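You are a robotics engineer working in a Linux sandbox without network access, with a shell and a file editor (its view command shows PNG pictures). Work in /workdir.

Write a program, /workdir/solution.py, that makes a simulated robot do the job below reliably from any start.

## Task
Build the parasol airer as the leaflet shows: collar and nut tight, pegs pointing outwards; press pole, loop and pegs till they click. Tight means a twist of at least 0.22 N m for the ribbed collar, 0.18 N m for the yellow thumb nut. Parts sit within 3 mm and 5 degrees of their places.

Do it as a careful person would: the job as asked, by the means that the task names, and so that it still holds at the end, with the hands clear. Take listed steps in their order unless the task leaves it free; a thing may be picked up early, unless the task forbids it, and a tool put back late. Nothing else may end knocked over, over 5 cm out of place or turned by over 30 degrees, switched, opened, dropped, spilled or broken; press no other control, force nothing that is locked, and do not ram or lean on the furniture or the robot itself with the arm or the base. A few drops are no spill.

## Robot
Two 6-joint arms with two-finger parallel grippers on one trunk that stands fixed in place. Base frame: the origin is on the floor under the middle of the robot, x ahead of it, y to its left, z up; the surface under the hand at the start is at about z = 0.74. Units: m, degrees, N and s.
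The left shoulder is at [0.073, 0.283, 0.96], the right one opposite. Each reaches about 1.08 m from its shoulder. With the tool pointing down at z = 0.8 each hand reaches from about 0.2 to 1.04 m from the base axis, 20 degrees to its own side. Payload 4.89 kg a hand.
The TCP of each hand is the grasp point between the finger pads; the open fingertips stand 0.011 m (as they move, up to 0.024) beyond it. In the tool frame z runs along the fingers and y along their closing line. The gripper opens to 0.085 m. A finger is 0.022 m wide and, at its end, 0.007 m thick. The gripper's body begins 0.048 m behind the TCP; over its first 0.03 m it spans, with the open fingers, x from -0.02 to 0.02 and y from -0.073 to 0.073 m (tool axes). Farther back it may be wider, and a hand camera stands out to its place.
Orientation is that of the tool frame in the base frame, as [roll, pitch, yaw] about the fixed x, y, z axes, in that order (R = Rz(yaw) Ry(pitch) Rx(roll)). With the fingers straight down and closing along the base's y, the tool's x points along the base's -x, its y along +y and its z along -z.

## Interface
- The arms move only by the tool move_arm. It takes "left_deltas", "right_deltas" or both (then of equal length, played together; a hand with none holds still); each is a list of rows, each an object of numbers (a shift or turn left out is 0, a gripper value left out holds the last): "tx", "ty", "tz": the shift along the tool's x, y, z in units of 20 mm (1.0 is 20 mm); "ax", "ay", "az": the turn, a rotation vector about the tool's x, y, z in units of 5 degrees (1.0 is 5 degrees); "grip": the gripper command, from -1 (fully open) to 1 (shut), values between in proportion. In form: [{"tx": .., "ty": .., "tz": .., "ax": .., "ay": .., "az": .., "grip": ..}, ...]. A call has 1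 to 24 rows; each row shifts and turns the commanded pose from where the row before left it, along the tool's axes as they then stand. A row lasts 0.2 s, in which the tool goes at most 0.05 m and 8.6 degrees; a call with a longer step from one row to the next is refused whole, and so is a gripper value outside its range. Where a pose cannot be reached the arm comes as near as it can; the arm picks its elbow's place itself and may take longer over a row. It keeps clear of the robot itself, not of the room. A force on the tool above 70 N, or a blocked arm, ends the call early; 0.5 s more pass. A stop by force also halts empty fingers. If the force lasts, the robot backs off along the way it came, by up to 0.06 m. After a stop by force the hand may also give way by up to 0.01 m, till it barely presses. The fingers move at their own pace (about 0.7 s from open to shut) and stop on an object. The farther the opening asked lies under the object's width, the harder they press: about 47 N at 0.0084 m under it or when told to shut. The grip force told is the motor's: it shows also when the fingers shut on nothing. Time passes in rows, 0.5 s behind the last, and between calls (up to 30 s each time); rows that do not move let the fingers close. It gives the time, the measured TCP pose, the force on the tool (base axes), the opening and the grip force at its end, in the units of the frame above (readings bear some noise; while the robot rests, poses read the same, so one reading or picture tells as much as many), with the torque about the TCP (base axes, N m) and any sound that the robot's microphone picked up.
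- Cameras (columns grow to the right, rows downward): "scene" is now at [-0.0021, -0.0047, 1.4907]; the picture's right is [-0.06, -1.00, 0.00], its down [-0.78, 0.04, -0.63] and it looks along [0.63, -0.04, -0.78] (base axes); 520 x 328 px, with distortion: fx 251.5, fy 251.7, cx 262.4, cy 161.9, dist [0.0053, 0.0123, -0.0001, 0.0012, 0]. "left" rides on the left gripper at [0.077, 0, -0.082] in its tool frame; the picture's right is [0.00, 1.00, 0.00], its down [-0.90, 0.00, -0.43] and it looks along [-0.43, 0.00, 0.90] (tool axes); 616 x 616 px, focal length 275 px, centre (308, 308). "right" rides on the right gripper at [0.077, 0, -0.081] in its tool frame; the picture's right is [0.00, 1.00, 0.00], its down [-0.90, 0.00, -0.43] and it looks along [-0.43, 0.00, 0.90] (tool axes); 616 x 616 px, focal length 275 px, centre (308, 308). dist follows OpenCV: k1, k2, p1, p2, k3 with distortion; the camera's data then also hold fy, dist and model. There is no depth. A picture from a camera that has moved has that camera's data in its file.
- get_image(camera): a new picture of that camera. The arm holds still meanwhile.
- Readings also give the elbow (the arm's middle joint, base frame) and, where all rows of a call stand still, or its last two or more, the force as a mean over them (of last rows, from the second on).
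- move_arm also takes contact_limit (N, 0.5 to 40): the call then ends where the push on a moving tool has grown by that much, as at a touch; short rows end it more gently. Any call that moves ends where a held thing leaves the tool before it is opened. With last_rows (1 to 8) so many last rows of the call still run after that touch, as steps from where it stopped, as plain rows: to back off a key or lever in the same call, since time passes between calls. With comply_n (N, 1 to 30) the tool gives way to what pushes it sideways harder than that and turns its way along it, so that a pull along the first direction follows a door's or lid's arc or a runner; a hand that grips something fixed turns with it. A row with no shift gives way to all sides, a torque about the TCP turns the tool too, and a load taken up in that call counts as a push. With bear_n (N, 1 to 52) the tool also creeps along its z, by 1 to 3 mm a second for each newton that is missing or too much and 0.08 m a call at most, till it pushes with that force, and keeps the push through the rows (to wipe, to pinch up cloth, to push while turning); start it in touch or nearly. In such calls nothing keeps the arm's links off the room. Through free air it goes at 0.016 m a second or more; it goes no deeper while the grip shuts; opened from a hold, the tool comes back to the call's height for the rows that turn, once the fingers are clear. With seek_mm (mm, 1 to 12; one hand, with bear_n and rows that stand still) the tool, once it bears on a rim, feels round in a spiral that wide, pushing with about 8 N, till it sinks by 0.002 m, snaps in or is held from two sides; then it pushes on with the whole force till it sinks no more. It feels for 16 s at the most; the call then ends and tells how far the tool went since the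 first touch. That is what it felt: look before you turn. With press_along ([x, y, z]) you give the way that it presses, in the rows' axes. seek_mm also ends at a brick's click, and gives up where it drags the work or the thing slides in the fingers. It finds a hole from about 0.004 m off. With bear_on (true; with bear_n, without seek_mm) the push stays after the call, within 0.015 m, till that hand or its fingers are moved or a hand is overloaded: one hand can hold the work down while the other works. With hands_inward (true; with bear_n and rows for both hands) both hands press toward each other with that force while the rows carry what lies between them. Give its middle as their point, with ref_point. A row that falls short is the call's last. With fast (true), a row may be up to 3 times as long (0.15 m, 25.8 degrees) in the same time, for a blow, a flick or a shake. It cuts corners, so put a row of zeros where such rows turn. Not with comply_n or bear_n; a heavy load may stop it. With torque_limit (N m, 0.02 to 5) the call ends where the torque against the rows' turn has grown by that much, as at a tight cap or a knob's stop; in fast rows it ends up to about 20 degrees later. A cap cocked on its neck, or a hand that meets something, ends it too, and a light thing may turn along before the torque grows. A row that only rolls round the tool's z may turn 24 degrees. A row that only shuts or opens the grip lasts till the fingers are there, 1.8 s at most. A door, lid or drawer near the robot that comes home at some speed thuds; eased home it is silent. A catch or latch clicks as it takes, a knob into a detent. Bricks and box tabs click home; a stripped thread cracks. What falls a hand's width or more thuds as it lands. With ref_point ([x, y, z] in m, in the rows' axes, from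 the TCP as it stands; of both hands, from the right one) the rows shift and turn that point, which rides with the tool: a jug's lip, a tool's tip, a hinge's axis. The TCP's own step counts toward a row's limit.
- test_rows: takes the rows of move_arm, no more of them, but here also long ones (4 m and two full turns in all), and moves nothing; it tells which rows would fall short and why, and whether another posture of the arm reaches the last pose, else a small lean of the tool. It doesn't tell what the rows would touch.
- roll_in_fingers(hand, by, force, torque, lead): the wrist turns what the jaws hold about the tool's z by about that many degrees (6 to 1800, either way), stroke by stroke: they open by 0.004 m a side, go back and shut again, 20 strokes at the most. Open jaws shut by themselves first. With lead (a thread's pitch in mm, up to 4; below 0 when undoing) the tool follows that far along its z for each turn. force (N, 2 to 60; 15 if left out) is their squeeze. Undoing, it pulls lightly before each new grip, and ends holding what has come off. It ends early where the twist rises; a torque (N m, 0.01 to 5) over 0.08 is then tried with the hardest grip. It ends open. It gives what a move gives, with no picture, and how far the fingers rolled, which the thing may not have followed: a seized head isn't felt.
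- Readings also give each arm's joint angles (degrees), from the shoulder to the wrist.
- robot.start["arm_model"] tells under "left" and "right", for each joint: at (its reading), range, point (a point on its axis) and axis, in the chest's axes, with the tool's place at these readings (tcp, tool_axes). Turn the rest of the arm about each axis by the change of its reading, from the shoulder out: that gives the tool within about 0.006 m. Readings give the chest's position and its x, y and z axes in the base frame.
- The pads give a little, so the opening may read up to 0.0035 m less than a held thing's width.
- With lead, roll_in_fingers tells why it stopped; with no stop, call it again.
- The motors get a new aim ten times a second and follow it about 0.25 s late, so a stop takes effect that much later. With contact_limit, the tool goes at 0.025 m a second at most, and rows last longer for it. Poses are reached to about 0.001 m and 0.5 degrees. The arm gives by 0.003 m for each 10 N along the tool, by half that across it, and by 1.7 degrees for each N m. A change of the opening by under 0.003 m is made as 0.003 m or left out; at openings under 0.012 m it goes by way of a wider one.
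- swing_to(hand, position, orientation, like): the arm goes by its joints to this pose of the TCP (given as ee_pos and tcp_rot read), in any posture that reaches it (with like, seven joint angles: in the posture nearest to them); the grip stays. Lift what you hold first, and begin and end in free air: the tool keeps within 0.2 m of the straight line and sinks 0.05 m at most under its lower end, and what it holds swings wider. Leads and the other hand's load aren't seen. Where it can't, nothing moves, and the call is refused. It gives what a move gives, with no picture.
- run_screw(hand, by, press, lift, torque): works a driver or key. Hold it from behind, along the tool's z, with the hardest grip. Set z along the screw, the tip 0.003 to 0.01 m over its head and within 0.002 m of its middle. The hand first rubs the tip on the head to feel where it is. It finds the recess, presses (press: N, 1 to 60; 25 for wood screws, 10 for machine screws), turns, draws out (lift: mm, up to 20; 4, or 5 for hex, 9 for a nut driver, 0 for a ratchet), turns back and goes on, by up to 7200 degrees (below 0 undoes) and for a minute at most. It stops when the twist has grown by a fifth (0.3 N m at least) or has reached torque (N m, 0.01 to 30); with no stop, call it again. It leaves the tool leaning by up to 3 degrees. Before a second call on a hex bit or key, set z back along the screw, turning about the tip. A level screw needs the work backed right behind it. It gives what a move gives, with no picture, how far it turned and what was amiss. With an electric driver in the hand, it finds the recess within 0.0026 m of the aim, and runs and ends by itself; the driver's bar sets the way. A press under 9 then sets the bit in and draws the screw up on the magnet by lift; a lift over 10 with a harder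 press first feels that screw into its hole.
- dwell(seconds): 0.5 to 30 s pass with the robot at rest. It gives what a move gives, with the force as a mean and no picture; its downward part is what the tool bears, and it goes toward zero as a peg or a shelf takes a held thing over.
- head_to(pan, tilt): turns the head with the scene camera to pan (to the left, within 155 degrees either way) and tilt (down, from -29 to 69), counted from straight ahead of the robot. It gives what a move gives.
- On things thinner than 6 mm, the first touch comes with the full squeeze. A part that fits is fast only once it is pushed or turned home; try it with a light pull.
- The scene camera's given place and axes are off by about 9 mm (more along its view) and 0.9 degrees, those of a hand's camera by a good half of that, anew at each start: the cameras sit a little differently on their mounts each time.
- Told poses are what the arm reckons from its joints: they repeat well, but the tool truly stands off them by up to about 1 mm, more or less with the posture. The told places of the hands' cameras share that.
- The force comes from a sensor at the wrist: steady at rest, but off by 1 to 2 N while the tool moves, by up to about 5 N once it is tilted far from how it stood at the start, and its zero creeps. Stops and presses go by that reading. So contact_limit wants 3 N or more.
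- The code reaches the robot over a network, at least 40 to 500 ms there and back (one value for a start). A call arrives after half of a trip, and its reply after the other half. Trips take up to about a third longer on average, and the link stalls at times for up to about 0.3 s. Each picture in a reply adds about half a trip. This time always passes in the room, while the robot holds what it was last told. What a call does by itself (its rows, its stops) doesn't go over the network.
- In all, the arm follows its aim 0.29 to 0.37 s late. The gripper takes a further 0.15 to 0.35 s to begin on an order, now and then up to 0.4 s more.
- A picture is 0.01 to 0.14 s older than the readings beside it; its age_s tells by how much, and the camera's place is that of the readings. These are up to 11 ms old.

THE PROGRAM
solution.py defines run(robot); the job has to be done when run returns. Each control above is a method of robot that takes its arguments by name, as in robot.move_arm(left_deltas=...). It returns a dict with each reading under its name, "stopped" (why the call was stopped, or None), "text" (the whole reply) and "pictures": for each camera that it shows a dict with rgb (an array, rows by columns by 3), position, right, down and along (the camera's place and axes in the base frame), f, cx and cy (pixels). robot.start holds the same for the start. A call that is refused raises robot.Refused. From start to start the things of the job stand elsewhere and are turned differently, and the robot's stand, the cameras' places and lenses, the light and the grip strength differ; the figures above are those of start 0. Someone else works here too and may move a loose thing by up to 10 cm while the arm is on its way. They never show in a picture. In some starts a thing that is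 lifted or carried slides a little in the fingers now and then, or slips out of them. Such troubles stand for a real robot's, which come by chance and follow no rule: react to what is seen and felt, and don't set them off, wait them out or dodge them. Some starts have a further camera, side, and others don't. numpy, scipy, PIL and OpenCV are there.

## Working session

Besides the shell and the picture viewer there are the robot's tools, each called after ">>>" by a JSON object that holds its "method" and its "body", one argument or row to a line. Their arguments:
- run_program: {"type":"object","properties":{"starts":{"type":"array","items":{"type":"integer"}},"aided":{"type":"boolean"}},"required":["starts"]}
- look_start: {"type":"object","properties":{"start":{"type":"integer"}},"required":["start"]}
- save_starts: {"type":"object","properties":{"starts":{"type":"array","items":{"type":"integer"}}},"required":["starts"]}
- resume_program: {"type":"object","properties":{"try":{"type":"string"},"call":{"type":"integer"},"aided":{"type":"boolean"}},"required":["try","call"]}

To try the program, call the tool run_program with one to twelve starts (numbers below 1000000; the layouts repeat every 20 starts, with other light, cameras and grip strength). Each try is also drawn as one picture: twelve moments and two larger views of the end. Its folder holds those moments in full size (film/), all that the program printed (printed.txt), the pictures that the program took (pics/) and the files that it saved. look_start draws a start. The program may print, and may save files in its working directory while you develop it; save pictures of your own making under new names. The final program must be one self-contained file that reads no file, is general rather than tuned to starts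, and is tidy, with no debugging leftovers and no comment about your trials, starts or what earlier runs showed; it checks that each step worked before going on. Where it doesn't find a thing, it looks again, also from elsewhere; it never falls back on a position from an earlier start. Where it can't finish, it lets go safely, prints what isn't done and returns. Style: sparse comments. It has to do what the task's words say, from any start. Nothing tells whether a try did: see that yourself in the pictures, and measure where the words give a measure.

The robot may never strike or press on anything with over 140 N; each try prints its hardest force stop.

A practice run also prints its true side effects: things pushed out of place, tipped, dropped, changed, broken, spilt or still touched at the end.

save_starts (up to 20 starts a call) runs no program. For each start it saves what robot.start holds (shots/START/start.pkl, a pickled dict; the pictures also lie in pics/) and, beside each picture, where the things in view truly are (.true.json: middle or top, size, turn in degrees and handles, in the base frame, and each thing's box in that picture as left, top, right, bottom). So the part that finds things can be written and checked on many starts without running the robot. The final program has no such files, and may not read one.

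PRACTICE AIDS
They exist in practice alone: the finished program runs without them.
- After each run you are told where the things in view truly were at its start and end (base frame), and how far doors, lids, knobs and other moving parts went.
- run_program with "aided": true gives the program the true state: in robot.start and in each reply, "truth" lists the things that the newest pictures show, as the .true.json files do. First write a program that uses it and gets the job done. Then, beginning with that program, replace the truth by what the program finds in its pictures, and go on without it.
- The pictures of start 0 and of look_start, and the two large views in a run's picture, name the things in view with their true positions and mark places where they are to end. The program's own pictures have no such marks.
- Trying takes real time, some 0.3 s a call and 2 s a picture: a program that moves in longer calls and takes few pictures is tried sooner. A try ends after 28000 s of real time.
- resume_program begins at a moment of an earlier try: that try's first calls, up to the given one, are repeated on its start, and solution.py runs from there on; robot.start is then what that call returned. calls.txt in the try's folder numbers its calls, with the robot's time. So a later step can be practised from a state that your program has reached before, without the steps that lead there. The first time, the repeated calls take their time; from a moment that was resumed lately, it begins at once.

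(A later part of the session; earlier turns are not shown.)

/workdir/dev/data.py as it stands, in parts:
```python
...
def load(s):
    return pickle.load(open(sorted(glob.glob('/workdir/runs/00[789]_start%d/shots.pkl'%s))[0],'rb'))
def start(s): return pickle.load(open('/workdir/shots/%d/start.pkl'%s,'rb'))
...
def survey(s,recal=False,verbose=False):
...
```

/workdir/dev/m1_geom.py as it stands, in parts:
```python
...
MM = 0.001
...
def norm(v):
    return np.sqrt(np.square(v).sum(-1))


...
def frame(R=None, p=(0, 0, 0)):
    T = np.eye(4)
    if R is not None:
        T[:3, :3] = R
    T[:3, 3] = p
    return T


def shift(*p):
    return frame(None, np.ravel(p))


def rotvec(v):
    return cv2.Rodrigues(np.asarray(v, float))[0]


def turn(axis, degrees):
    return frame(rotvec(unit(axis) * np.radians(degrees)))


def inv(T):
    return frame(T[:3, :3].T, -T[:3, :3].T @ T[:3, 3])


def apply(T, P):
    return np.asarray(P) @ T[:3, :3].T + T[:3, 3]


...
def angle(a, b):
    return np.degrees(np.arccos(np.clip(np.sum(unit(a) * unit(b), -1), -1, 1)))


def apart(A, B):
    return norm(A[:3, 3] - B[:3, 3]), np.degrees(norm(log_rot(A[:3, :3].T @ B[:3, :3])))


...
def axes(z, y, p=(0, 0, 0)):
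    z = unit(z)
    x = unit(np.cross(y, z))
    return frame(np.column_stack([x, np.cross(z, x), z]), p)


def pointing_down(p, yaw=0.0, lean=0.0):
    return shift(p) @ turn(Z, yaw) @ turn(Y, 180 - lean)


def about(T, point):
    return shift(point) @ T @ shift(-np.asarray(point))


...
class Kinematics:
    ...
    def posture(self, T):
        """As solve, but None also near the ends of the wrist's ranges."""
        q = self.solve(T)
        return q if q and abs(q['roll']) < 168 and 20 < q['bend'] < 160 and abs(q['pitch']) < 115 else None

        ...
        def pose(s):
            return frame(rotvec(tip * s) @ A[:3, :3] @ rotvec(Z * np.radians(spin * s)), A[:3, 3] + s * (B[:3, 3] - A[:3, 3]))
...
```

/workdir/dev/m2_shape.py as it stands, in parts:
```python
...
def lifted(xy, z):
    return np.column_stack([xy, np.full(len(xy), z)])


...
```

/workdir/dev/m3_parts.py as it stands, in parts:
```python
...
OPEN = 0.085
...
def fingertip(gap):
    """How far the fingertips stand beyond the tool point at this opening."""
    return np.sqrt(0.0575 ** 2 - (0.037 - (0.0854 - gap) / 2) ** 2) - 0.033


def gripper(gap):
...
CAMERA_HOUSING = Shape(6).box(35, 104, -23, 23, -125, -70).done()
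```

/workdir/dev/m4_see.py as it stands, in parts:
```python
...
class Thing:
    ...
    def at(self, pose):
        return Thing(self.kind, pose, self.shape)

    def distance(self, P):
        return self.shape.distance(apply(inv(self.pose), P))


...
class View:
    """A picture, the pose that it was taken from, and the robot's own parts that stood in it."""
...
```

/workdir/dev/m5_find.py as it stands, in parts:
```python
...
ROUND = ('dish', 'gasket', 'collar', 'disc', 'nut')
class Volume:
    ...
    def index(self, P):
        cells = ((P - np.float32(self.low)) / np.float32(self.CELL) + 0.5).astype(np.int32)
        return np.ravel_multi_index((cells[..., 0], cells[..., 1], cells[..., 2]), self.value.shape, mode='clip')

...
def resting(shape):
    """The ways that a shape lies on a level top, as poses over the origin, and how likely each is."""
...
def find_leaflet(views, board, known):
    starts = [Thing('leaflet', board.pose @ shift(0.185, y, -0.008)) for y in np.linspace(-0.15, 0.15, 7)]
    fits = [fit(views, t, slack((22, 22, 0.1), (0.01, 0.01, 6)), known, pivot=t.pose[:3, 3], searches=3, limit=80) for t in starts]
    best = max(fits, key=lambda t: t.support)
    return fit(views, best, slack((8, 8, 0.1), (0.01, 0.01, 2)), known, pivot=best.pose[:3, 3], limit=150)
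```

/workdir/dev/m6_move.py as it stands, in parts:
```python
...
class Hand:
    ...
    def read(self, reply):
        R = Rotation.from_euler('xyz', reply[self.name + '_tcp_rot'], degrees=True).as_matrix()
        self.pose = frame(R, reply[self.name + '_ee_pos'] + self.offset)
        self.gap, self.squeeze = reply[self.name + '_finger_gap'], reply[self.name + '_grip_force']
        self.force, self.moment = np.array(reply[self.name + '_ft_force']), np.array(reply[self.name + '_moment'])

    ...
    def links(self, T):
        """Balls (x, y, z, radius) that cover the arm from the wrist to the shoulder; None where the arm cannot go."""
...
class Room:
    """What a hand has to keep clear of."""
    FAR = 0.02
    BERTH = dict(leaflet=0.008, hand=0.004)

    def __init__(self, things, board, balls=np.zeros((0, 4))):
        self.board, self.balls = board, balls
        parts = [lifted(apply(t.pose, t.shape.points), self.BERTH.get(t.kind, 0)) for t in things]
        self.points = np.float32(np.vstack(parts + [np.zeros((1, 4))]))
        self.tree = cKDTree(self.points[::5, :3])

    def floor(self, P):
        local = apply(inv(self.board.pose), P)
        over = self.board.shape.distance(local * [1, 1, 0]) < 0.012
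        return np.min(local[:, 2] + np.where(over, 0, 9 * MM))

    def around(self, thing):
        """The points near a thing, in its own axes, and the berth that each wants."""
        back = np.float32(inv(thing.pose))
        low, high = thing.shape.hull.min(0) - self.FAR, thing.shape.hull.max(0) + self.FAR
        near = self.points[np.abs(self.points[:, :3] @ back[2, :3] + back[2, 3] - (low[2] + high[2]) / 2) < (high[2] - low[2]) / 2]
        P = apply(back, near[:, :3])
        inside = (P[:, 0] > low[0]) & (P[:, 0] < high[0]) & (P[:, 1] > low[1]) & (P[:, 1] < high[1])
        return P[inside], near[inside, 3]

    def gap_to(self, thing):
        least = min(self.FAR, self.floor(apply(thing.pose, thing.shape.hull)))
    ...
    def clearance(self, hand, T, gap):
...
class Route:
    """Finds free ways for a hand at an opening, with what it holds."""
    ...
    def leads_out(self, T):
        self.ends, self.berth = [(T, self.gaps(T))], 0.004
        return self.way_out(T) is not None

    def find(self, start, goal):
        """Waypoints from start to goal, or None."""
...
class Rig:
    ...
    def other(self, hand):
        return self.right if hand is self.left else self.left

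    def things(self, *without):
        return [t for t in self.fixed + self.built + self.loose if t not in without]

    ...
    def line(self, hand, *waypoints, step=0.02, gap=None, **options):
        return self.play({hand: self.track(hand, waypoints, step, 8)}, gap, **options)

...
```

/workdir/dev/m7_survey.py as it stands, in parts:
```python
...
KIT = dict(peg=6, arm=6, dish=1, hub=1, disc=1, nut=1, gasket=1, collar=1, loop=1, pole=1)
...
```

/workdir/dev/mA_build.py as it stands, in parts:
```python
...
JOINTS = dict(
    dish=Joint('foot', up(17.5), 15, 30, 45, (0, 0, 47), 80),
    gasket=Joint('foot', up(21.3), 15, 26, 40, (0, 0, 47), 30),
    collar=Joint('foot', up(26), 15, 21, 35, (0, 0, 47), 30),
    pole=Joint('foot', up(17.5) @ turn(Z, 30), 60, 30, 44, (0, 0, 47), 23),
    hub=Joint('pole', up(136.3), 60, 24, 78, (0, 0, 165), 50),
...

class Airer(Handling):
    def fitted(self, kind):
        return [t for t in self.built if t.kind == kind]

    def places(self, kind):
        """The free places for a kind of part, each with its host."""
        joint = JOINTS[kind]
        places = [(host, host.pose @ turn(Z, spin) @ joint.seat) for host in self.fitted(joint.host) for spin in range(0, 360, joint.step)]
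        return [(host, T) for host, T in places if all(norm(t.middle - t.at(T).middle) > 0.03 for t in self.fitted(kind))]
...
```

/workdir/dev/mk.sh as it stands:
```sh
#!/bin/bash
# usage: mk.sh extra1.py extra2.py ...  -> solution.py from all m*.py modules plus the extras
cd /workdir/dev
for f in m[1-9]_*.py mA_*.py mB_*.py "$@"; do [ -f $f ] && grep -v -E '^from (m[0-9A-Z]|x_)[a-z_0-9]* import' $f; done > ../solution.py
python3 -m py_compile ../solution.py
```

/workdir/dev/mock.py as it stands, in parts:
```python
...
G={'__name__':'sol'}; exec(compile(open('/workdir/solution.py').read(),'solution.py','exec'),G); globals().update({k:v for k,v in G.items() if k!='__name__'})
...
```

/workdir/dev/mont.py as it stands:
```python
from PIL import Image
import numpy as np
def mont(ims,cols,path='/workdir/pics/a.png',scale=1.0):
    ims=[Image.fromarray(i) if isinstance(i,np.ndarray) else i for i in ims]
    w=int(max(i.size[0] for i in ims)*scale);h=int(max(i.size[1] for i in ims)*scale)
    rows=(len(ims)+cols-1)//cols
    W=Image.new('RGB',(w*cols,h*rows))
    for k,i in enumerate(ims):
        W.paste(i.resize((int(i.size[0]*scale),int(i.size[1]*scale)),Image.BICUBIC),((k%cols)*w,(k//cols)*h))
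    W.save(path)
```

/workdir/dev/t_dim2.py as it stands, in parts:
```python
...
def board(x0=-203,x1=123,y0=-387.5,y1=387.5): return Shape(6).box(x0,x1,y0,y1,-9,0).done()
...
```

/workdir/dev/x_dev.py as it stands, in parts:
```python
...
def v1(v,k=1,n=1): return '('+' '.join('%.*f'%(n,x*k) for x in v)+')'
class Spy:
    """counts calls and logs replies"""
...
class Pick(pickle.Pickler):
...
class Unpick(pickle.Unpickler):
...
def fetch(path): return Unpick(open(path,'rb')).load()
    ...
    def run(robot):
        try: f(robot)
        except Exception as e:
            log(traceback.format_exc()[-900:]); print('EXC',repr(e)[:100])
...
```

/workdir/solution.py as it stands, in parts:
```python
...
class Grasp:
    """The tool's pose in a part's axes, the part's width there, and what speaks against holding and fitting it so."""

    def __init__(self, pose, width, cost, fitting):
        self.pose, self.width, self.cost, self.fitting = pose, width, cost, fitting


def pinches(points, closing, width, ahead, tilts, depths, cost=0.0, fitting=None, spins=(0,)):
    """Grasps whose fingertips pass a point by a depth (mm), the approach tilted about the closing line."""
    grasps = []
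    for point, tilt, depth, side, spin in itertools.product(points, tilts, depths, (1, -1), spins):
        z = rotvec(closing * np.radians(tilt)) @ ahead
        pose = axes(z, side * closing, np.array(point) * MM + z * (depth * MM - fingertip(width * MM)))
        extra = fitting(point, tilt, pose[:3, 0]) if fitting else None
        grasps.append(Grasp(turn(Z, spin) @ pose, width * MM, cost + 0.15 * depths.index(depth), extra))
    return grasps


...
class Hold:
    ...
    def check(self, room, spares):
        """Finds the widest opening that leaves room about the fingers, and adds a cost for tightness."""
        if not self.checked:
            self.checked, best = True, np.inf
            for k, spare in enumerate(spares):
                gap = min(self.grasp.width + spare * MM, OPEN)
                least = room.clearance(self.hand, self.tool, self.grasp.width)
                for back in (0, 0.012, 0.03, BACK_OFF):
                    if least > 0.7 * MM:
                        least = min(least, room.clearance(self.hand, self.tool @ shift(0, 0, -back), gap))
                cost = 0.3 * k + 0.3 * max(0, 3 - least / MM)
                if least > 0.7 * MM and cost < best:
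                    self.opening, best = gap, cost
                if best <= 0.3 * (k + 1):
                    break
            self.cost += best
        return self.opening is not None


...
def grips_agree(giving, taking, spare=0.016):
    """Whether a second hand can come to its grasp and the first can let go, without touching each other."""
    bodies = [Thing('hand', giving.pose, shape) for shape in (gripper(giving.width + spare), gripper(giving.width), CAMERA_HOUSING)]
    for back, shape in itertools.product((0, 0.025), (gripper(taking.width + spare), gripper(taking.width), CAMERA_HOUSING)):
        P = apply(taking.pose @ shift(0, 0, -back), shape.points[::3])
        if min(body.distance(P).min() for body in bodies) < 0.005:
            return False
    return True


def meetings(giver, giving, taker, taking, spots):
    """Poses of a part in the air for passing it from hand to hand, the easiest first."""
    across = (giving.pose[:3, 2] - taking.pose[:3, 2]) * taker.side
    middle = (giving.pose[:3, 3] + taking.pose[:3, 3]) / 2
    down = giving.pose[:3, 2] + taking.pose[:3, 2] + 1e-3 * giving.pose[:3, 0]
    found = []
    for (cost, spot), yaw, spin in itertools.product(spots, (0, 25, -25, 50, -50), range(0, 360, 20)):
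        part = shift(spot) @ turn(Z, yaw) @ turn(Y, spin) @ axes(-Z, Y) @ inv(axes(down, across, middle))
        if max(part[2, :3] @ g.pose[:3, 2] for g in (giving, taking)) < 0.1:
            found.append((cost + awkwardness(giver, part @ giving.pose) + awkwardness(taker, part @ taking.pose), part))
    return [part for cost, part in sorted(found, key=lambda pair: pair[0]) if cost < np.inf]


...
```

```bash
cd /workdir/dev; cat e3.py; cat > mklay.py <<'E'
"""mklay.py starts: perceived layouts -> lay/ck_N.pkl (job checkpoints for the mock)"""
import sys,os; from mock import *
import data
os.makedirs('lay',exist_ok=True)
def views_of(s):
    if s in (0,17,19):
        job,n=Unpick(open('/workdir/runs/009_start%d/ck_survey.pkl'%s,'rb')).load(); V=fetch('/workdir/runs/009_start%d/views.pkl'%s)
        return dict(left=V[0],right=V[1]),job.board.pose[:3,3],job
    V,O,truth,cal=data.survey(s)
    class R: start=data.start(s); Refused=Exception
    job=Airer(R); job.robot=Spy(R)
    for h in job.hands:
        h.mount=cal[h.name][0]
        W=[]
        for v in V[h.name]:
            w=View(dict(rgb=v.rgb,f=v.f,cx=v.centre[0]+.5,cy=v.centre[1]+.5),v.pose,[Thing('hand',b.pose,gripper(.085)) for b in v.blockers]); w.grey=v.grey; W.append(w)
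        V[h.name]=W
    job.board=Thing('board',shift(O))
    return V,O,job
if __name__=='__main__':
  for s in map(int,sys.argv[1:]):
    t=time.time(); V,O,job=views_of(s); origin=job.board.pose
    job.built,job.fixed,job.loose=[Thing('foot',origin)],[Thing('racks',origin)],[]
    both=V['left']+V['right']
    job.fixed.append(find_leaflet(both,job.board,job.things()))
    for kind,count in KIT.items():
        side=dict(peg=1,arm=1,pole=0).get(kind,-1)
        low,high=origin[:3,3]+[(-0.27,-0.47 if side<0 else -0.13,-0.014),(0.2,0.47 if side>0 else 0.13,0.1)]
        job.loose+=find(V['left' if side>0 else 'right'] if side else both,kind,count,low,high,job.things(),job.board)
    for h in job.hands: h.aim=h.pose=pointing_down(apply(origin,(-.1,h.side*.42,.27)))
    job.robot=Spy(type('R',(),dict(start=0,Refused=Exception)))
    with open('lay/ck_%d.pkl'%s,'wb') as f: Pick(f).dump((job,0))
    with open('lay/views_%d.pkl'%s,'wb') as f: Pick(f).dump(V)
    print(s,'%.0fs'%(time.time()-t),{k:n-sum(t.kind==k for t in job.loose) for k,n in KIT.items() if n!=sum(t.kind==k for t in job.loose)},' '.join('%s%.2f'%(t.kind[0],t.merit) for t in job.loose),flush=True)
E
(python3 mklay.py 0 1 2 3 4 5 6 7 8 9 > /tmp/l1.txt 2>&1 &) ; python3 mklay.py 10 11 12 13 14 15 16 17 19 > /tmp/l2.txt 2>&1; sleep 45; cat /tmp/l1.txt /tmp/l2.txt
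```

```text
def run(robot):
    b=Bot(robot)
    g=[t for t in robot.start['truth'] if t['name']=='dish gasket'][0]['centre']
    O=np.array([g[0]+.1,g[1]+.345,.749])
    c={'right':O+[-.03,-.22,0],'left':O+[-.03,.24,0]}
    for yaw,obl,d in ((0,3,0.33),(-75,28,0.32),(-145,26,0.32),(0,30,0.32),(75,28,0.32),(145,26,0.32)):
        rows={}
        goal={}
        for h in c:
            T=pointing_down((0,0,0),yaw,obl-25.5+12); C=T@MOUNT
            goal[h]=shift(c[h]+d*apply(turn(Z,yaw)@turn(Y,-obl),Z)-C[:3,3])@T
        n=max(len(b.kin[h].path(b.T(h),goal[h],0.1,20)) for h in c)
        for h in c:
            fine=b.kin[h].path(b.T(h),goal[h],0.001,0.2)
            s=np.r_[np.arange(1,n+1)/n*0.97,1,1]
            rows[h+'_deltas']=rows_along(b.T(h),[fine[max(0,int(round(k*len(fine)))-1)] for k in s])
        t=b.r['t']; b.r=robot.move_arm(fast=True,**rows)
        for h in c: b.snap(h,'cal')
    b.P[0]['origin']=O
    b.save()
0 16s {} p0.51 p0.49 p0.53 p0.51 p0.47 p0.46 a0.72 a0.66 a0.66 a0.58 a0.73 a0.63 d0.72 h0.71 d0.68 n0.50 g0.64 c0.64 l0.66 p0.51
1 18s {} p0.36 p0.45 p0.44 p0.42 p0.39 p0.29 a0.65 a0.61 a0.60 a0.65 a0.48 a0.56 d0.63 h0.61 d0.59 n0.45 g0.59 c0.59 l0.72 p0.46
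2 14s {} p0.56 p0.49 p0.49 p0.44 p0.43 p0.37 a0.66 a0.64 a0.60 a0.57 a0.57 a0.57 d0.63 h0.65 d0.60 n0.50 g0.59 c0.61 l0.67 p0.49
3 13s {} p0.44 p0.42 p0.50 p0.48 p0.47 p0.45 a0.68 a0.63 a0.61 a0.59 a0.55 a0.66 d0.64 h0.60 d0.59 n0.50 g0.62 c0.60 l0.73 p0.48
4 14s {} p0.44 p0.56 p0.55 p0.53 p0.47 p0.45 a0.67 a0.63 a0.61 a0.58 a0.58 a0.59 d0.66 h0.64 d0.62 n0.50 g0.58 c0.60 l0.71 p0.46
5 16s {} p0.39 p0.38 p0.48 p0.47 p0.44 p0.43 a0.64 a0.63 a0.58 a0.55 a0.54 a0.61 d0.58 h0.59 d0.58 n0.47 g0.59 c0.58 l0.69 p0.48
6 15s {} p0.33 p0.50 p0.44 p0.44 p0.41 p0.36 a0.55 a0.54 a0.50 a0.49 a0.57 a0.34 d0.70 h0.76 d0.65 n0.50 g0.63 c0.64 l0.66 p0.48
7 14s {} p0.44 p0.39 p0.52 p0.49 p0.49 p0.44 a0.63 a0.60 a0.58 a0.57 a0.61 a0.56 d0.68 h0.75 d0.65 n0.51 g0.60 c0.64 l0.75 p0.47
8 17s {} p0.59 p0.58 p0.57 p0.44 p0.41 p0.47 a0.70 a0.65 a0.62 a0.67 a0.61 a0.57 d0.69 h0.68 d0.63 n0.49 g0.63 c0.65 l0.70 p0.50
9 15s {} p0.44 p0.44 p0.44 p0.56 p0.49 p0.41 a0.70 a0.67 a0.65 a0.61 a0.60 a0.64 d0.67 h0.65 d0.57 n0.49 g0.58 c0.62 l0.69 p0.51
10 17s {} p0.43 p0.43 p0.41 p0.49 p0.48 p0.46 a0.64 a0.63 a0.57 a0.53 a0.32 a0.63 d0.60 h0.59 d0.54 n0.45 g0.51 c0.60 l0.67 p0.41
11 16s {} p0.47 p0.45 p0.44 p0.61 p0.58 p0.55 a0.62 a0.62 a0.70 a0.65 a0.62 a0.64 d0.61 h0.67 d0.59 n0.48 g0.59 c0.63 l0.69 p0.52
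12 17s {'arm': 1} p0.49 p0.46 p0.66 p0.63 p0.61 p0.58 a0.67 a0.64 a0.67 a0.65 a0.61 d0.53 h0.50 d0.51 n0.44 g0.53 c0.54 l0.64 p0.48
13 16s {} p0.61 p0.56 p0.54 p0.54 p0.51 p0.50 a0.70 a0.65 a0.63 a0.68 a0.59 a0.69 d0.68 h0.67 d0.65 n0.50 g0.61 c0.63 l0.72 p0.51
14 14s {} p0.50 p0.50 p0.48 p0.41 p0.40 p0.37 a0.69 a0.66 a0.61 a0.61 a0.59 a0.57 d0.58 h0.62 d0.61 n0.46 g0.58 c0.61 l0.66 p0.51
15 16s {} p0.67 p0.60 p0.58 p0.56 p0.50 p0.37 a0.70 a0.68 a0.65 a0.65 a0.62 a0.69 d0.57 h0.57 d0.53 n0.41 g0.52 c0.56 l0.63 p0.47
16 14s {} p0.49 p0.43 p0.54 p0.47 p0.45 p0.45 a0.70 a0.61 a0.70 a0.62 a0.62 a0.60 d0.65 h0.66 d0.64 n0.46 g0.61 c0.62 l0.71 p0.51
17 15s {} p0.70 p0.62 p0.57 p0.56 p0.47 p0.52 a0.69 a0.67 a0.67 a0.65 a0.65 a0.67 d0.66 h0.67 d0.63 n0.50 g0.59 c0.62 l0.75 p0.49
19 14s {} p0.61 p0.57 p0.54 p0.53 p0.52 p0.47 a0.62 a0.61 a0.60 a0.59 a0.61 a0.66 d0.67 h0.67 d0.63 n0.48 g0.59 c0.63 l0.72 p0.49
```

```bash
cd /workdir/dev; cat > m8_grasp.py <<'E'
from m7_survey import *


# ---------------------------------------------------------------- ways to hold the parts

class Grasp:
    """The tool's pose in a part's axes, the part's width there, and what speaks against holding and fitting it so."""

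    def __init__(self, pose, width, cost, fitting=None, sound=True):
        self.pose, self.width, self.cost, self.fitting, self.sound = pose, width, cost, fitting, sound

    def holds(self, shape):
        """Whether both pads bear on the part and nothing else of the gripper touches it."""
        if self.sound is None:
            P, N = apply(inv(self.pose), shape.points), shape.skin[:, 3:] @ self.pose[:3, 1]
            under = (np.abs(P[:, 0]) < 0.010) & (P[:, 2] < fingertip(self.width) - MM)
            touch = min(np.sum(under & (side * N > 0.8) & (np.abs(side * P[:, 1] - self.width / 2) < MM)) for side in (1, -1))
            self.sound = touch >= 7 and min(gripper(self.width + gap).distance(P).min() for gap in (0.004, 0.016)) > 1.5 * MM
        return self.sound


def pinches(points, closing, width, ahead, tilts, depths, cost=0.0, fitting=None, spins=(0,)):
    """Grasps whose fingertips pass a point by a depth (mm), the approach tilted about the closing line."""
    grasps = []
    for point, tilt, depth, side, spin in itertools.product(points, tilts, depths, (1, -1), spins):
        z = rotvec(closing * np.radians(tilt)) @ ahead
        pose = axes(z, side * closing, np.array(point) * MM + z * (depth * MM - fingertip(width * MM)))
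        extra = fitting(point, tilt, pose[:3, 0]) if fitting else None
        grasps.append(Grasp(turn(Z, spin) @ pose, width * MM, cost + 0.15 * depths.index(depth), extra))
    return grasps


def nips(point, closing, width, ahead, cost):
    """Grasps on a small feature from all round, also with a corner of the pads."""
    return [Grasp(g.pose @ shift(aside * MM, 0, 0), g.width, g.cost + abs(aside) / 12, sound=None) for aside in (0, 4, -4, 8, -8)
            for g in pinches([point], closing, width, ahead, range(0, 360, 15), (6, 3, 0), cost)]


def askew(grasps, axis, point, other_width):
    """The grasps, also turned a little about a part's long axis."""
    return grasps + [Grasp(about(turn(axis, roll), np.array(point) * MM) @ g.pose,
                           g.width * np.cos(np.radians(roll)) + other_width * MM * np.sin(np.radians(abs(roll))), g.cost + abs(roll) / 25)
                     for g in grasps if abs(g.pose[:3, 2] @ axis) < 0.5 for roll in (14, -14, 27, -27)]


def knob_grasps(width, height, depths, step=15):
    spins = range(0, 180, step)
    return (pinches([(0, 0, height / 2)], Y, width, -Z, (0, 25, -25), depths, 0, lambda p, tilt, camera: None if tilt else 0, spins)
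            + pinches([(0, 0, height / 2)], Y, width, -Z, (180,), depths, 0, None, spins)
            + pinches([(0, 0, height / 2)], Y, width, -Z, (90, -90), (6,), 0.5, None, spins[::2])
            + pinches([(width / 2 - 4, 0, height / 2)], Z, height, -X, (0,), (5,), 0.5, None, range(0, 360, 30)))


def arm_grasps():
    def fitting(point, tilt, camera):
        return None if abs(tilt) > 45 else abs(point[0] - 18) / 25 + abs(tilt) / 60 + 1.5 * (camera[0] > 0)
    points, tilts, depths = [(x, 0, 5.75) for x in range(14, 95, 8)], (0, 20, -20, 40, -40), (7, 4, 2)
    bar = (pinches(points, Y, 10, -Z, tilts + (180, 155, 205), depths, 0, fitting)
           + pinches(points, Z, 11.5, Y, tilts + (180, 160, 200, 140, 220), depths))
    return askew(bar, X, (0, 0, 5.75), 10) + nips((0, 0, -10), X, 10, Y, 1)


def peg_grasps():
    def fitting(point, tilt, camera):
        return None if abs(tilt) > 40 else abs(tilt) / 40 + 0.8 * (camera[0] > 0)
    legs, round_about = [(20, 0, z) for z in (-30, -40, -50)], (0, 20, -20, 40, -40, 55, -55, 180, 160, 200, 140, 220, 125, 235)
    sides = (pinches([(3, 0, 6)], Y, 13.6, -Z, (0, 20, -20, 40, -40, 65, -65, 90, -90), (4.5, 3), 0, fitting)
             + pinches(legs, X, 12.6, Y, round_about + (90, 60, 120), (5, 3, 1))
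             + pinches([(20, 0, -45)], Y, 14.4, X, round_about, (5, 3), 0.3))
    return askew(sides, Z, (20, 0, 0), 10) + nips((0, 0, 6), Z, 12, X, 1)


def loop_grasps():
    def fitting(point, tilt, camera):
        return None if tilt else 0
    ring = [(0, 0, 29.5)], Y, 5.8, -Z
    return (pinches(*ring, (0, 30, -30, 60, -60), (12, 8, 4), 0, fitting)
            + pinches([(0, 0, 2)], X, 17.4, Y, (0, 20, -20, 40, -40, 180, 160, 200, 140, 220), (6, 3), spins=(0, 20, -20, 40, -40)))


def pole_grasps():
    def fitting(point, tilt, camera):
        return None if abs(tilt) > 56 else abs(point[2] - 100) / 40
    points = [(0, 0, z) for z in (60, 75, 90, 105)]
    return pinches(points, X, 16, -Z, (45, -45, 55, -55, 70, -70, 90, -90), (6, 3, 0), 0, fitting, (0, 60, 120))


GRASPS = dict(
    dish=pinches([(0, 69.4, 12)], Y, 3.6, -Z, (0,), (6, 3), 0, lambda p, tilt, camera: 0, range(0, 360, 15)),
    gasket=knob_grasps(57.4, 4.7, (4.5, 1.2)), collar=knob_grasps(58.5, 15.8, (5, 2)), hub=knob_grasps(57.4, 22.2, (3, 0), 10),
    disc=knob_grasps(57, 8.8, (3.4, 2)), nut=knob_grasps(28.6, 14, (4.5, 2)),
    pole=pole_grasps(), arm=arm_grasps(), peg=peg_grasps(), loop=loop_grasps())
BACK_OFF = 0.05
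SPARE_IN, SPARE_OUT = (16, 11, 7), (10, 6)


def awkwardness(hand, T):
    q = hand.arm.posture(T)
    if q is None:
        return np.inf
    return (angle(T[:3, 2], -Z) / 50) ** 2 + 0.3 * (q['roll'] / 150) ** 4 + 0.3 * ((q['bend'] - 90) / 60) ** 4 + 0.5 * (q['pitch'] / 100) ** 4


class Hold:
    """A hand with a grasp on a part that is at a pose in a room; its opening is known once it has been checked."""

    def __init__(self, hand, grasp, part, room, spares, cost=0.0):
        self.hand, self.grasp, self.part, self.room, self.spares = hand, grasp, part, room, spares
        self.tool, self.opening, self.checked = part.pose @ grasp.pose, None, False
        self.cost = cost + grasp.cost + awkwardness(hand, self.tool)

    def check(self):
        """Finds the widest opening that leaves room about the fingers, and adds a cost for tightness."""
        if not self.checked:
            self.checked, best = True, np.inf
            shut = self.room.clearance(self.hand, self.tool, self.grasp.width) if self.grasp.holds(self.part.shape) else 0
            for k, spare in enumerate(self.spares):
                gap, least = min(self.grasp.width + spare * MM, OPEN), shut
                for back in (0, 0.012, 0.03, BACK_OFF):
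                    if least > 0.7 * MM:
                        least = min(least, self.room.clearance(self.hand, self.tool @ shift(0, 0, -back), gap))
                cost = 0.3 * k + 0.3 * max(0, 3 - least / MM)
                if least > 0.7 * MM and cost < best:
                    self.opening, best = gap, cost
                if best <= 0.3 * (k + 1):
                    break
            self.cost += best
        return self.cost < np.inf

    def load(self):
        return self.part.at(inv(self.grasp.pose))

    def lift(self):
        """The pose to which the part is raised straight, before it is carried off."""
        T, need = self.tool, min(self.room.clearance(self.hand, self.tool, self.grasp.width), 0.003)
        for k in range(1, 9):
            higher = shift(0, 0, 0.004 * k) @ self.tool
            if self.room.clearance(self.hand, higher, self.grasp.width) < need:
                break
            T = higher
        return T

    def is_reachable(self):
        """Whether the hand can get there and away again."""
        if not (Route(self.hand, self.room, self.opening, None).leads_out(self.tool @ shift(0, 0, -BACK_OFF))
                and Route(self.hand, self.room, self.grasp.width, self.load()).leads_out(self.lift())):
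            self.cost = np.inf
        return self.cost < np.inf


def best_holds(holds, count, patience=200):
    good = []
    for hold in sorted((h for h in holds if h.cost < np.inf), key=lambda h: h.cost)[:patience]:
        if len(good) >= count and hold.cost > sorted(h.cost for h in good)[count - 1]:
            break
        if hold.check():
            good.append(hold)
    return sorted(good, key=lambda h: h.cost)[:count]


def first_reachable(holds):
    return next((hold for hold in best_holds(holds, 6) if hold.is_reachable()), None)


def pick_holds(hands, thing, room):
    centre = thing.shape.points.mean(0)
    grasps = [g for g in GRASPS[thing.kind] if g.sound is not False and thing.pose[2, :3] @ g.pose[:3, 2] < -0.4]
    grasps = [g for g in grasps if not room.surely_blocks(thing.pose @ g.pose, g.width + 0.007)]
    return [Hold(hand, g, thing, room, SPARE_IN, 1.5 * max(0, -hand.side * thing.middle[1] - 0.05) + 3 * norm(g.pose[:3, 3] - centre))
            for hand in hands for g in grasps]


def grips_agree(giving, taking, spare=0.014):
    """Whether a second hand can come to its grasp and the first can let go, without touching each other."""
    if angle(giving.pose[:3, 2], taking.pose[:3, 2]) < 60:
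        return False
    bodies = [Thing('hand', giving.pose, shape) for shape in (gripper(giving.width + spare), gripper(giving.width), CAMERA_HOUSING)]
    for back, shape in itertools.product((0, 0.025), (gripper(taking.width + spare), gripper(taking.width), CAMERA_HOUSING)):
        P = apply(taking.pose @ shift(0, 0, -back), shape.points[::3])
        if min(body.distance(P).min() for body in bodies) < 0.005:
            return False
    return True


def meetings(giver, giving, taker, taking, spots):
    """Poses of a part in the air for passing it from hand to hand, the easiest first."""
    across = (giving.pose[:3, 2] - taking.pose[:3, 2]) * taker.side
    middle = (giving.pose[:3, 3] + taking.pose[:3, 3]) / 2
    down = giving.pose[:3, 2] + taking.pose[:3, 2] + 1e-3 * giving.pose[:3, 0]
    found, level = [], axes(-Z, Y) @ inv(axes(down, across, middle))
    for yaw, spin in itertools.product((0, 25, -25, 50, -50), range(0, 360, 20)):
        turned = turn(Z, yaw) @ turn(Y, spin) @ level
        if max(turned[2, :3] @ g.pose[:3, 2] for g in (giving, taking)) < 0.1:
            for cost, spot in spots:
                part = shift(spot) @ turned
                found.append((cost + awkwardness(giver, part @ giving.pose) + awkwardness(taker, part @ taking.pose), part))
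    return [pair for pair in sorted(found, key=lambda pair: pair[0]) if pair[0] < np.inf]
E
python3 - <<'E'
s=open('m6_move.py').read()
s=s.replace('''        self.tree = cKDTree(self.points[::5, :3])
''','''        self.tree = cKDTree(self.points[::5, :3])
        self.filled = np.zeros(self.GRID, bool)
        self.filled.flat[self.cells(self.points[:, :3])] = True
        self.filled[[0, -1]] = self.filled[:, [0, -1]] = self.filled[..., -1] = False

    def cells(self, P):
        cells = ((P - np.float32(self.board.pose[:3, 3] - (0.35, 0.55, 0.02))) * 400).astype(np.int32)
        return np.ravel_multi_index(cells.T, self.GRID, mode='clip')

    def surely_blocks(self, T, gap):
        """A quick first test of a gripper's pose."""
        body = gripper(gap)
        if self.floor(apply(T, body.hull)) < 0.5 * MM:
            return True
        inside = np.vstack([body.points[::3] - 2 * MM * body.skin[::3, 3:], CAMERA_HOUSING.points[::3]])
        return self.filled.ravel()[self.cells(apply(T, inside))].any()
''').replace("    FAR = 0.02\n","    FAR, GRID = 0.02, (280, 440, 130)\n")
open('m6_move.py','w').write(s)
E
cat > m9_handle.py <<'E'
from m8_grasp import *


# ---------------------------------------------------------------- planning how to take a part

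def cheapest(options):
    return sorted((o for o in options if o[0] < np.inf), key=lambda o: o[0])


class Planner(Survey):
    def picks(self, thing, also=(), without=()):
        return pick_holds(self.hands, thing, Room(self.things(thing, *without) + list(also), self.board))

    def fits(self, goals):
        room = Room(self.things(), self.board)
        return [Hold(hand, g, goal, room, SPARE_OUT, g.fitting + goal.cost) for hand in self.hands for goal in goals
                for g in GRASPS[goal.kind] if g.fitting is not None]

    def plan(self, things, goals):
        """The holds in turn that bring one of the things to one of the goals most easily, or None."""
        picks, fits = [self.picks(thing) for thing in things], self.fits(goals)
        for _ in range(5):
            cost, way = self.direct(sum(picks, []), fits)
            if cost > 4:
                good = [p for holds in picks for hand in self.hands for p in best_holds([h for h in holds if h.hand is hand], 14)]
                way = self.passed(good, fits, cost) or way
            if way is None or (way[0].is_reachable() and way[-1].is_reachable()):
                return way
        return None

    def direct(self, picks, fits):
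        alike, best = {}, (np.inf, None)
        for f in fits:
            alike.setdefault((f.hand, f.grasp), []).append(f)
        for cost, p, f in cheapest((p.cost + f.cost, p, f) for p in picks for f in alike.get((p.hand, p.grasp), ()))[:1500]:
            if cost > best[0]:
                break
            if p.check() and f.check():
                best = min(best, (p.cost + f.cost + apart(p.tool, f.tool)[1] / 900, [p, f]), key=lambda way: way[0])
        return best

    def passed(self, picks, fits, limit=np.inf):
        """The best way that passes the part from one hand to the other, if it costs less than limit."""
        best, agree, met = None, {}, {}
        for cost, p, f in cheapest((p.cost + f.cost + 1.5, p, f) for p in picks for f in fits if f.hand is not p.hand)[:8000]:
            if cost > limit or len(met) > 25:
                break
            if (p.grasp, f.grasp) not in agree:
                agree[p.grasp, f.grasp] = grips_agree(p.grasp, f.grasp)
            if agree[p.grasp, f.grasp] and f.check() and p.cost + f.cost + 1.5 < limit:
                if (p, f.grasp) not in met:
                    met[p, f.grasp] = self.meeting(p, f)
                if met[p, f.grasp]:
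                    best, limit = [p, *met[p, f.grasp], f], p.cost + f.cost + 1.5
        return best

    def meeting(self, giving, taking):
        room = giving.room
        spots = [(4 * z + 0.3 * (y < 0), apply(self.board.pose, (-0.06, y, z))) for y in (0.24, -0.24) for z in (0.1, 0.15, 0.2, 0.27)]
        for _, pose in meetings(giving.hand, giving.grasp, taking.hand, taking.grasp, spots)[:80]:
            give, take = holds = [Hold(h.hand, h.grasp, giving.part.at(pose), room, ()) for h in (giving, taking)]
            if room.gap_to(give.part) > 0.015 and all(room.clearance(h.hand, h.tool @ shift(0, 0, -back), h.grasp.width + 0.014) > 0.012
                                                      for h in holds for back in (0, BACK_OFF)):
                a, b = give.hand.links(give.tool), take.hand.links(take.tool)
                if np.min(norm(a[:, None, :3] - b[:, :3]) - a[:, None, 3] - b[:, 3]) > 0.04:
                    give.opening, take.opening = (h.grasp.width + 0.014 for h in holds)
                    return holds
        return None

    def resting_place(self, hand, grasp, thing):
        """A hold that lays a part down where there is most room about it."""
        room = Room(self.things(thing), self.board)
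        spots = apply(self.board.pose, lifted(np.mgrid[-0.15:0.08:0.02, -0.34:0.35:0.02].reshape(2, -1).T, 0))
        flat = cKDTree(room.points[::5, :2])
        space = np.minimum(flat.query(spots[:, :2])[0], norm(spots - self.board.pose[:3, 3]) - 0.15)
        rests, odds = resting(thing.shape)
        attitude = frame(thing.pose[:3, :3]) @ shift(-thing.shape.middle)
        ways = [(0.01 * angle(T[2, :3], attitude[2, :3]), T) for T in rests[odds > 0.04]]
        ways.append((3, shift(0, 0, -apply(attitude, thing.shape.hull)[:, 2].min()) @ attitude))
        holds = []
        for k, (cost, T), yaw in itertools.product(np.argsort(-space)[:12:2], ways, range(0, 360, 30)):
            part = thing.at(shift(spots[k] + 2 * MM * Z) @ turn(Z, yaw) @ T)
            if part.pose[2, :3] @ grasp.pose[:3, 2] < -0.4:
                near = flat.query(apply(part.pose, part.shape.points[::40])[:, :2])[0].min()
                holds.append(Hold(hand, grasp, part, room, SPARE_IN, cost - 40 * min(near, 0.05) if near > 0.008 else np.inf))
        return first_reachable(holds)

    def aside(self, thing):
        """The holds that take a thing and lay it down elsewhere, or None."""
        for pick in best_holds(self.picks(thing), 5):
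            lay = pick.is_reachable() and self.resting_place(pick.hand, pick.grasp, thing)
            if lay:
                return pick, lay
        return None
E
cat > t_plan.py <<'E'
"""t_plan.py starts: planning-only walk through a layout"""
from mock import *
G['log']=lambda *a:None
def walk(s):
    job,n=Unpick(open('/workdir/dev/lay/ck_%d.pkl'%s,'rb')).load(); job.__class__=Planner; out=[]; T0=time.time()
    for t in job.loose:
        if t.kind in ROUND+('hub',) and t.pose[2,2]<0: t.pose=t.pose@about(turn(X,180),t.shape.middle)
    def places(kind):
        j=JOINTS[kind]; P=[Thing(kind,h.pose@turn(Z,a)@j.seat) for h in job.built if h.kind==j.host for a in range(0,360,j.step)]
        P=[p for p in P if all(norm(t.middle-p.middle)>.03 for t in job.built if t.kind==kind)]
        for p in P: p.cost=0
        return P
    def move(thing,way): thing.pose=way[1].part.pose; out.append('[%s aside %.1f]'%(thing.kind,way[0].cost))
    for kind in ['dish','gasket','collar','clear','pole','hub']+['arm']*6+['disc','nut','loop']+['peg']*6:
        if kind=='clear':
            keep=list(job.built)
            for k in ['pole','hub']+['arm']*6+['loop']+['peg']*6: job.built.append(places(k)[0])
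            um=job.built[len(keep):]; job.built=keep
            for t in list(job.loose):
                if t.kind in('pole','hub') or norm(t.middle-job.board.pose[:3,3])>.26: continue
                cover=[u for u in um if u.kind!='peg' or t.kind=='peg']
                wo=[o for o in job.loose if o.kind in('pole','hub',t.kind)]
                a=first_reachable(job.picks(t,cover,wo))
                if a is None or a.cost>2.5:
                    b=first_reachable(job.picks(t,(),wo))
                    if b and (a is None or a.cost>b.cost+.8):
                        way=job.aside(t)
                        if way: move(t,way)
                        else: out.append('[%s NOCLEAR]'%t.kind)
            out.append('|'); continue
        for tries in range(3):
            things=[t for t in job.loose if t.kind==kind]
            if not things: out.append(kind+':none'); job.built.append(places(kind)[0]); break
            way=job.plan(things,places(kind))
            if way:
                job.loose.remove(way[0].part); job.built.append(way[-1].part)
                out.append('%s%s%.1f/%.1f'%(kind[0],'>' if len(way)>2 else '',way[0].cost,way[-1].cost)); break
            way=next(((t,w) for t in things for w in [job.aside(t)] if w),None)
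            if way: move(*way)
            else:
                out.append('%s:STUCK%s'%(kind,v1(things[0].middle-job.board.pose[:3,3],1000,0))); job.loose.remove(things[0]); job.built.append(places(kind)[0]); break
    print(s,'%.0fs'%(time.time()-T0),' '.join(out),flush=True)
for s in sys.argv[1:]: walk(int(s))
E
sed -i 's/class Airer(Handling)/class Airer(Planner)/' mA_build.py; ./mk.sh x_dev.py; time python3 t_plan.py 9 2
```

```text
9 118s d0.2/0.0 g0.2/0.8 c0.0/0.1 | p1.2/2.2 [hub aside 0.1] [hub aside 0.1] [hub aside 0.1] [arm aside 0.1] [arm aside 0.1] [arm aside 0.1] [arm aside 0.1] [arm aside 0.1] [arm aside 0.1] [arm aside 0.1] [arm aside 0.1] [arm aside 0.1] [arm aside 0.1] [arm aside 0.1] [arm aside 0.1] [arm aside 0.1] [arm aside 0.1] [arm aside 0.1] [arm aside 0.1] [arm aside 0.1] [arm aside 0.1] d0.0/0.0 n0.2/0.2 l>0.2/0.2 [peg aside 0.3] [peg aside 0.2] [peg aside 0.2] [peg aside 0.2] [peg aside 0.2] [peg aside 0.2] [peg aside 0.2] [peg aside 0.2] [peg aside 0.2] [peg aside 0.2] [peg aside 0.2] [peg aside 0.2] [peg aside 0.2] [peg aside 0.2] [peg aside 0.2] [peg aside 0.2] [peg aside 0.2] [peg aside 0.2]
2 139s d0.2/0.0 g0.2/0.8 c0.2/0.1 [peg aside 0.1] | p1.2/2.2 [hub aside 0.1] [hub aside 0.1] [hub aside 0.1] [arm aside 0.1] [arm aside 0.1] [arm aside 0.1] [arm aside 0.1] [arm aside 0.1] [arm aside 0.1] [arm aside 0.1] [arm aside 0.1] [arm aside 0.1] [arm aside 0.1] [arm aside 0.1] [arm aside 0.1] [arm aside 0.1] [arm aside 0.1] [arm aside 0.1] [arm aside 0.1] [arm aside 0.1] [arm aside 0.1] d0.0/0.0 n0.2/0.2 l>0.3/0.2 [peg aside 0.1] [peg aside 0.1] [peg aside 0.1] [peg aside 0.1] [peg aside 0.1] [peg aside 0.1] [peg aside 0.1] [peg aside 0.1] [peg aside 0.1] [peg aside 0.1] [peg aside 0.1] [peg aside 0.1] [peg aside 0.1] [peg aside 0.1] [peg aside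 0.1] [peg aside 0.1] [peg aside 0.1] [peg aside 0.1]
real	4m18.019s
user	4m16.249s
sys	0m0.858s
```

```bash
cd /workdir/dev; python3 - <<'E'
s=open('m8_grasp.py').read()
s=s.replace("def __init__(self, hand, grasp, part, room, spares, cost=0.0):\n        self.hand, self.grasp, self.part, self.room, self.spares = hand, grasp, part, room, spares",
"def __init__(self, hand, grasp, part, room, spares, cost=0.0, rise=0.0):\n        self.hand, self.grasp, self.part, self.room, self.spares, self.rise = hand, grasp, part, room, spares, rise")
s=s.replace("""            for k, spare in enumerate(self.spares):
                gap, least""","""            if self.rise and shut > 0.7 * MM:
                shut = min(shut, *(self.room.clearance(self.hand, shift(0, 0, self.rise * k) @ self.tool, self.grasp.width) for k in (0.5, 1)))
            for k, spare in enumerate(self.spares):
                gap, least""")
s=s.replace('''        T, need = self.tool, min(''','''        if self.rise:
            return shift(0, 0, self.rise) @ self.tool
        T, need = self.tool, min(''')
open('m8_grasp.py','w').write(s)
s=open('m9_handle.py').read()
s=s.replace("g.fitting + goal.cost)","g.fitting + goal.cost, goal.hover)")
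open('m9_handle.py','w').write(s)
s=open('t_plan.py').read()
s=s.replace("p.cost=0","p.cost=0; p.hover=j.hover*MM")
s=s.replace("for s in sys.argv[1:]: walk(int(s))","""if os.environ.get('PROF'):
    import cProfile,pstats; cProfile.run('walk(int(sys.argv[1]))','/tmp/prof'); pstats.Stats('/tmp/prof').sort_stats('cumtime').print_stats(28)
else:
    for s in sys.argv[1:]: walk(int(s))""")
open('t_plan.py','w').write(s)
E
./mk.sh x_dev.py; (python3 t_plan.py 2 > /tmp/o2.txt &); PROF=1 python3 t_plan.py 9 | grep -v '^$' | sed 's#/nix.*site-packages##' | cut -c1-420; cat /tmp/o2.txt
```

```text
9 64s d0.2/0.0 g0.2/0.8 c0.0/0.1 | p1.2/2.2 h0.1/0.0 a0.1/0.5 a0.1/0.5 a0.2/0.5 a0.2/0.6 a0.5/0.4 a>2.6/0.4 d0.2/0.3 n0.2/0.2 l>0.8/0.3 p0.8/0.2 p0.8/0.2 p0.8/0.2 p>0.3/0.2 [peg aside 2.1] p>0.1/0.2 peg:STUCK(-97 351 12)
Thu Dec 31 01:42:09 2026    /tmp/prof
         17115593 function calls (17115590 primitive calls) in 64.083 seconds
   Ordered by: cumulative time
   List reduced from 292 to 28 due to restriction <28>
   ncalls  tottime  percall  cumtime  percall filename:lineno(function)
        1    0.000    0.000   64.083   64.083 {built-in method builtins.exec}
        1    0.001    0.001   64.083   64.083 <string>:1(<module>)
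        1    0.020    0.020   64.082   64.082 /workdir/dev/t_plan.py:4(walk)
       21    0.002    0.000   60.382    2.875 solution.py:1486(plan)
    28006    2.979    0.000   50.710    0.002 solution.py:1029(clearance)
     7754    0.212    0.000   49.846    0.006 solution.py:1379(check)
       21    0.044    0.002   47.671    2.270 solution.py:1498(direct)
    56255    5.705    0.000   41.472    0.001 solution.py:1020(gap_to)
    26681   14.520    0.001   18.349    0.001 solution.py:1011(around)
   141740    9.065    0.000   13.995    0.000 solution.py:280(distance)
       61    0.002    0.000    7.691    0.126 solution.py:1478(picks)
       61    0.406    0.007    7.134    0.117 solution.py:1436(pick_holds)
    92124    0.137    0.000    7.059    0.000 solution.py:134(posture)
    92456    3.275    0.000    6.932    0.000 solution.py:112(solve)
  1478104    5.949    0.000    5.949    0.000 {method 'reduce' of 'numpy.ufunc' objects}
     7161    0.034    0.000    5.525    0.001 solution.py:1385(<genexpr>)
   441518    5.398    0.000    5.505    0.000 solution.py:53(apply)
    64106    0.122    0.000    5.042    0.000 solution.py:1364(awkwardness)
    59786    0.125    0.000    4.816    0.000 solution.py:1374(__init__)
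    28018    0.507    0.000    4.632    0.000 solution.py:968(links)
    58008    0.739    0.000    4.626    0.000 solution.py:998(surely_blocks)
   114263    1.173    0.000    4.532    0.000 solution.py:1006(floor)
   170292    0.117    0.000    4.106    0.000 {method 'max' of 'numpy.ndarray' objects}
   173964    0.064    0.000    3.996    0.000 /numpy/_core/_methods.py:41(_amax)
   135815    0.615    0.000    3.557    0.000 solution.py:61(angle)
       21    0.033    0.002    3.105    0.148 solution.py:1481(fits)
       30    0.002    0.000    2.751    0.092 solution.py:1422(best_holds)
   385423    1.061    0.000    2.519    0.000 solution.py:16(unit)
2 64s d0.2/0.0 g0.2/0.8 c0.2/0.1 [peg aside 0.1] | p1.2/2.2 h0.1/0.0 a0.1/0.5 a0.1/0.5 a0.2/0.5 a0.2/0.6 a0.2/0.6 a0.7/1.5 d0.2/0.3 n0.2/0.2 l>0.3/0.2 p>0.1/0.2 p>0.1/0.2 p>0.2/0.2 p>0.2/0.2 [peg aside 1.2] p>0.1/0.2 peg:STUCK(-41 296 12)
```

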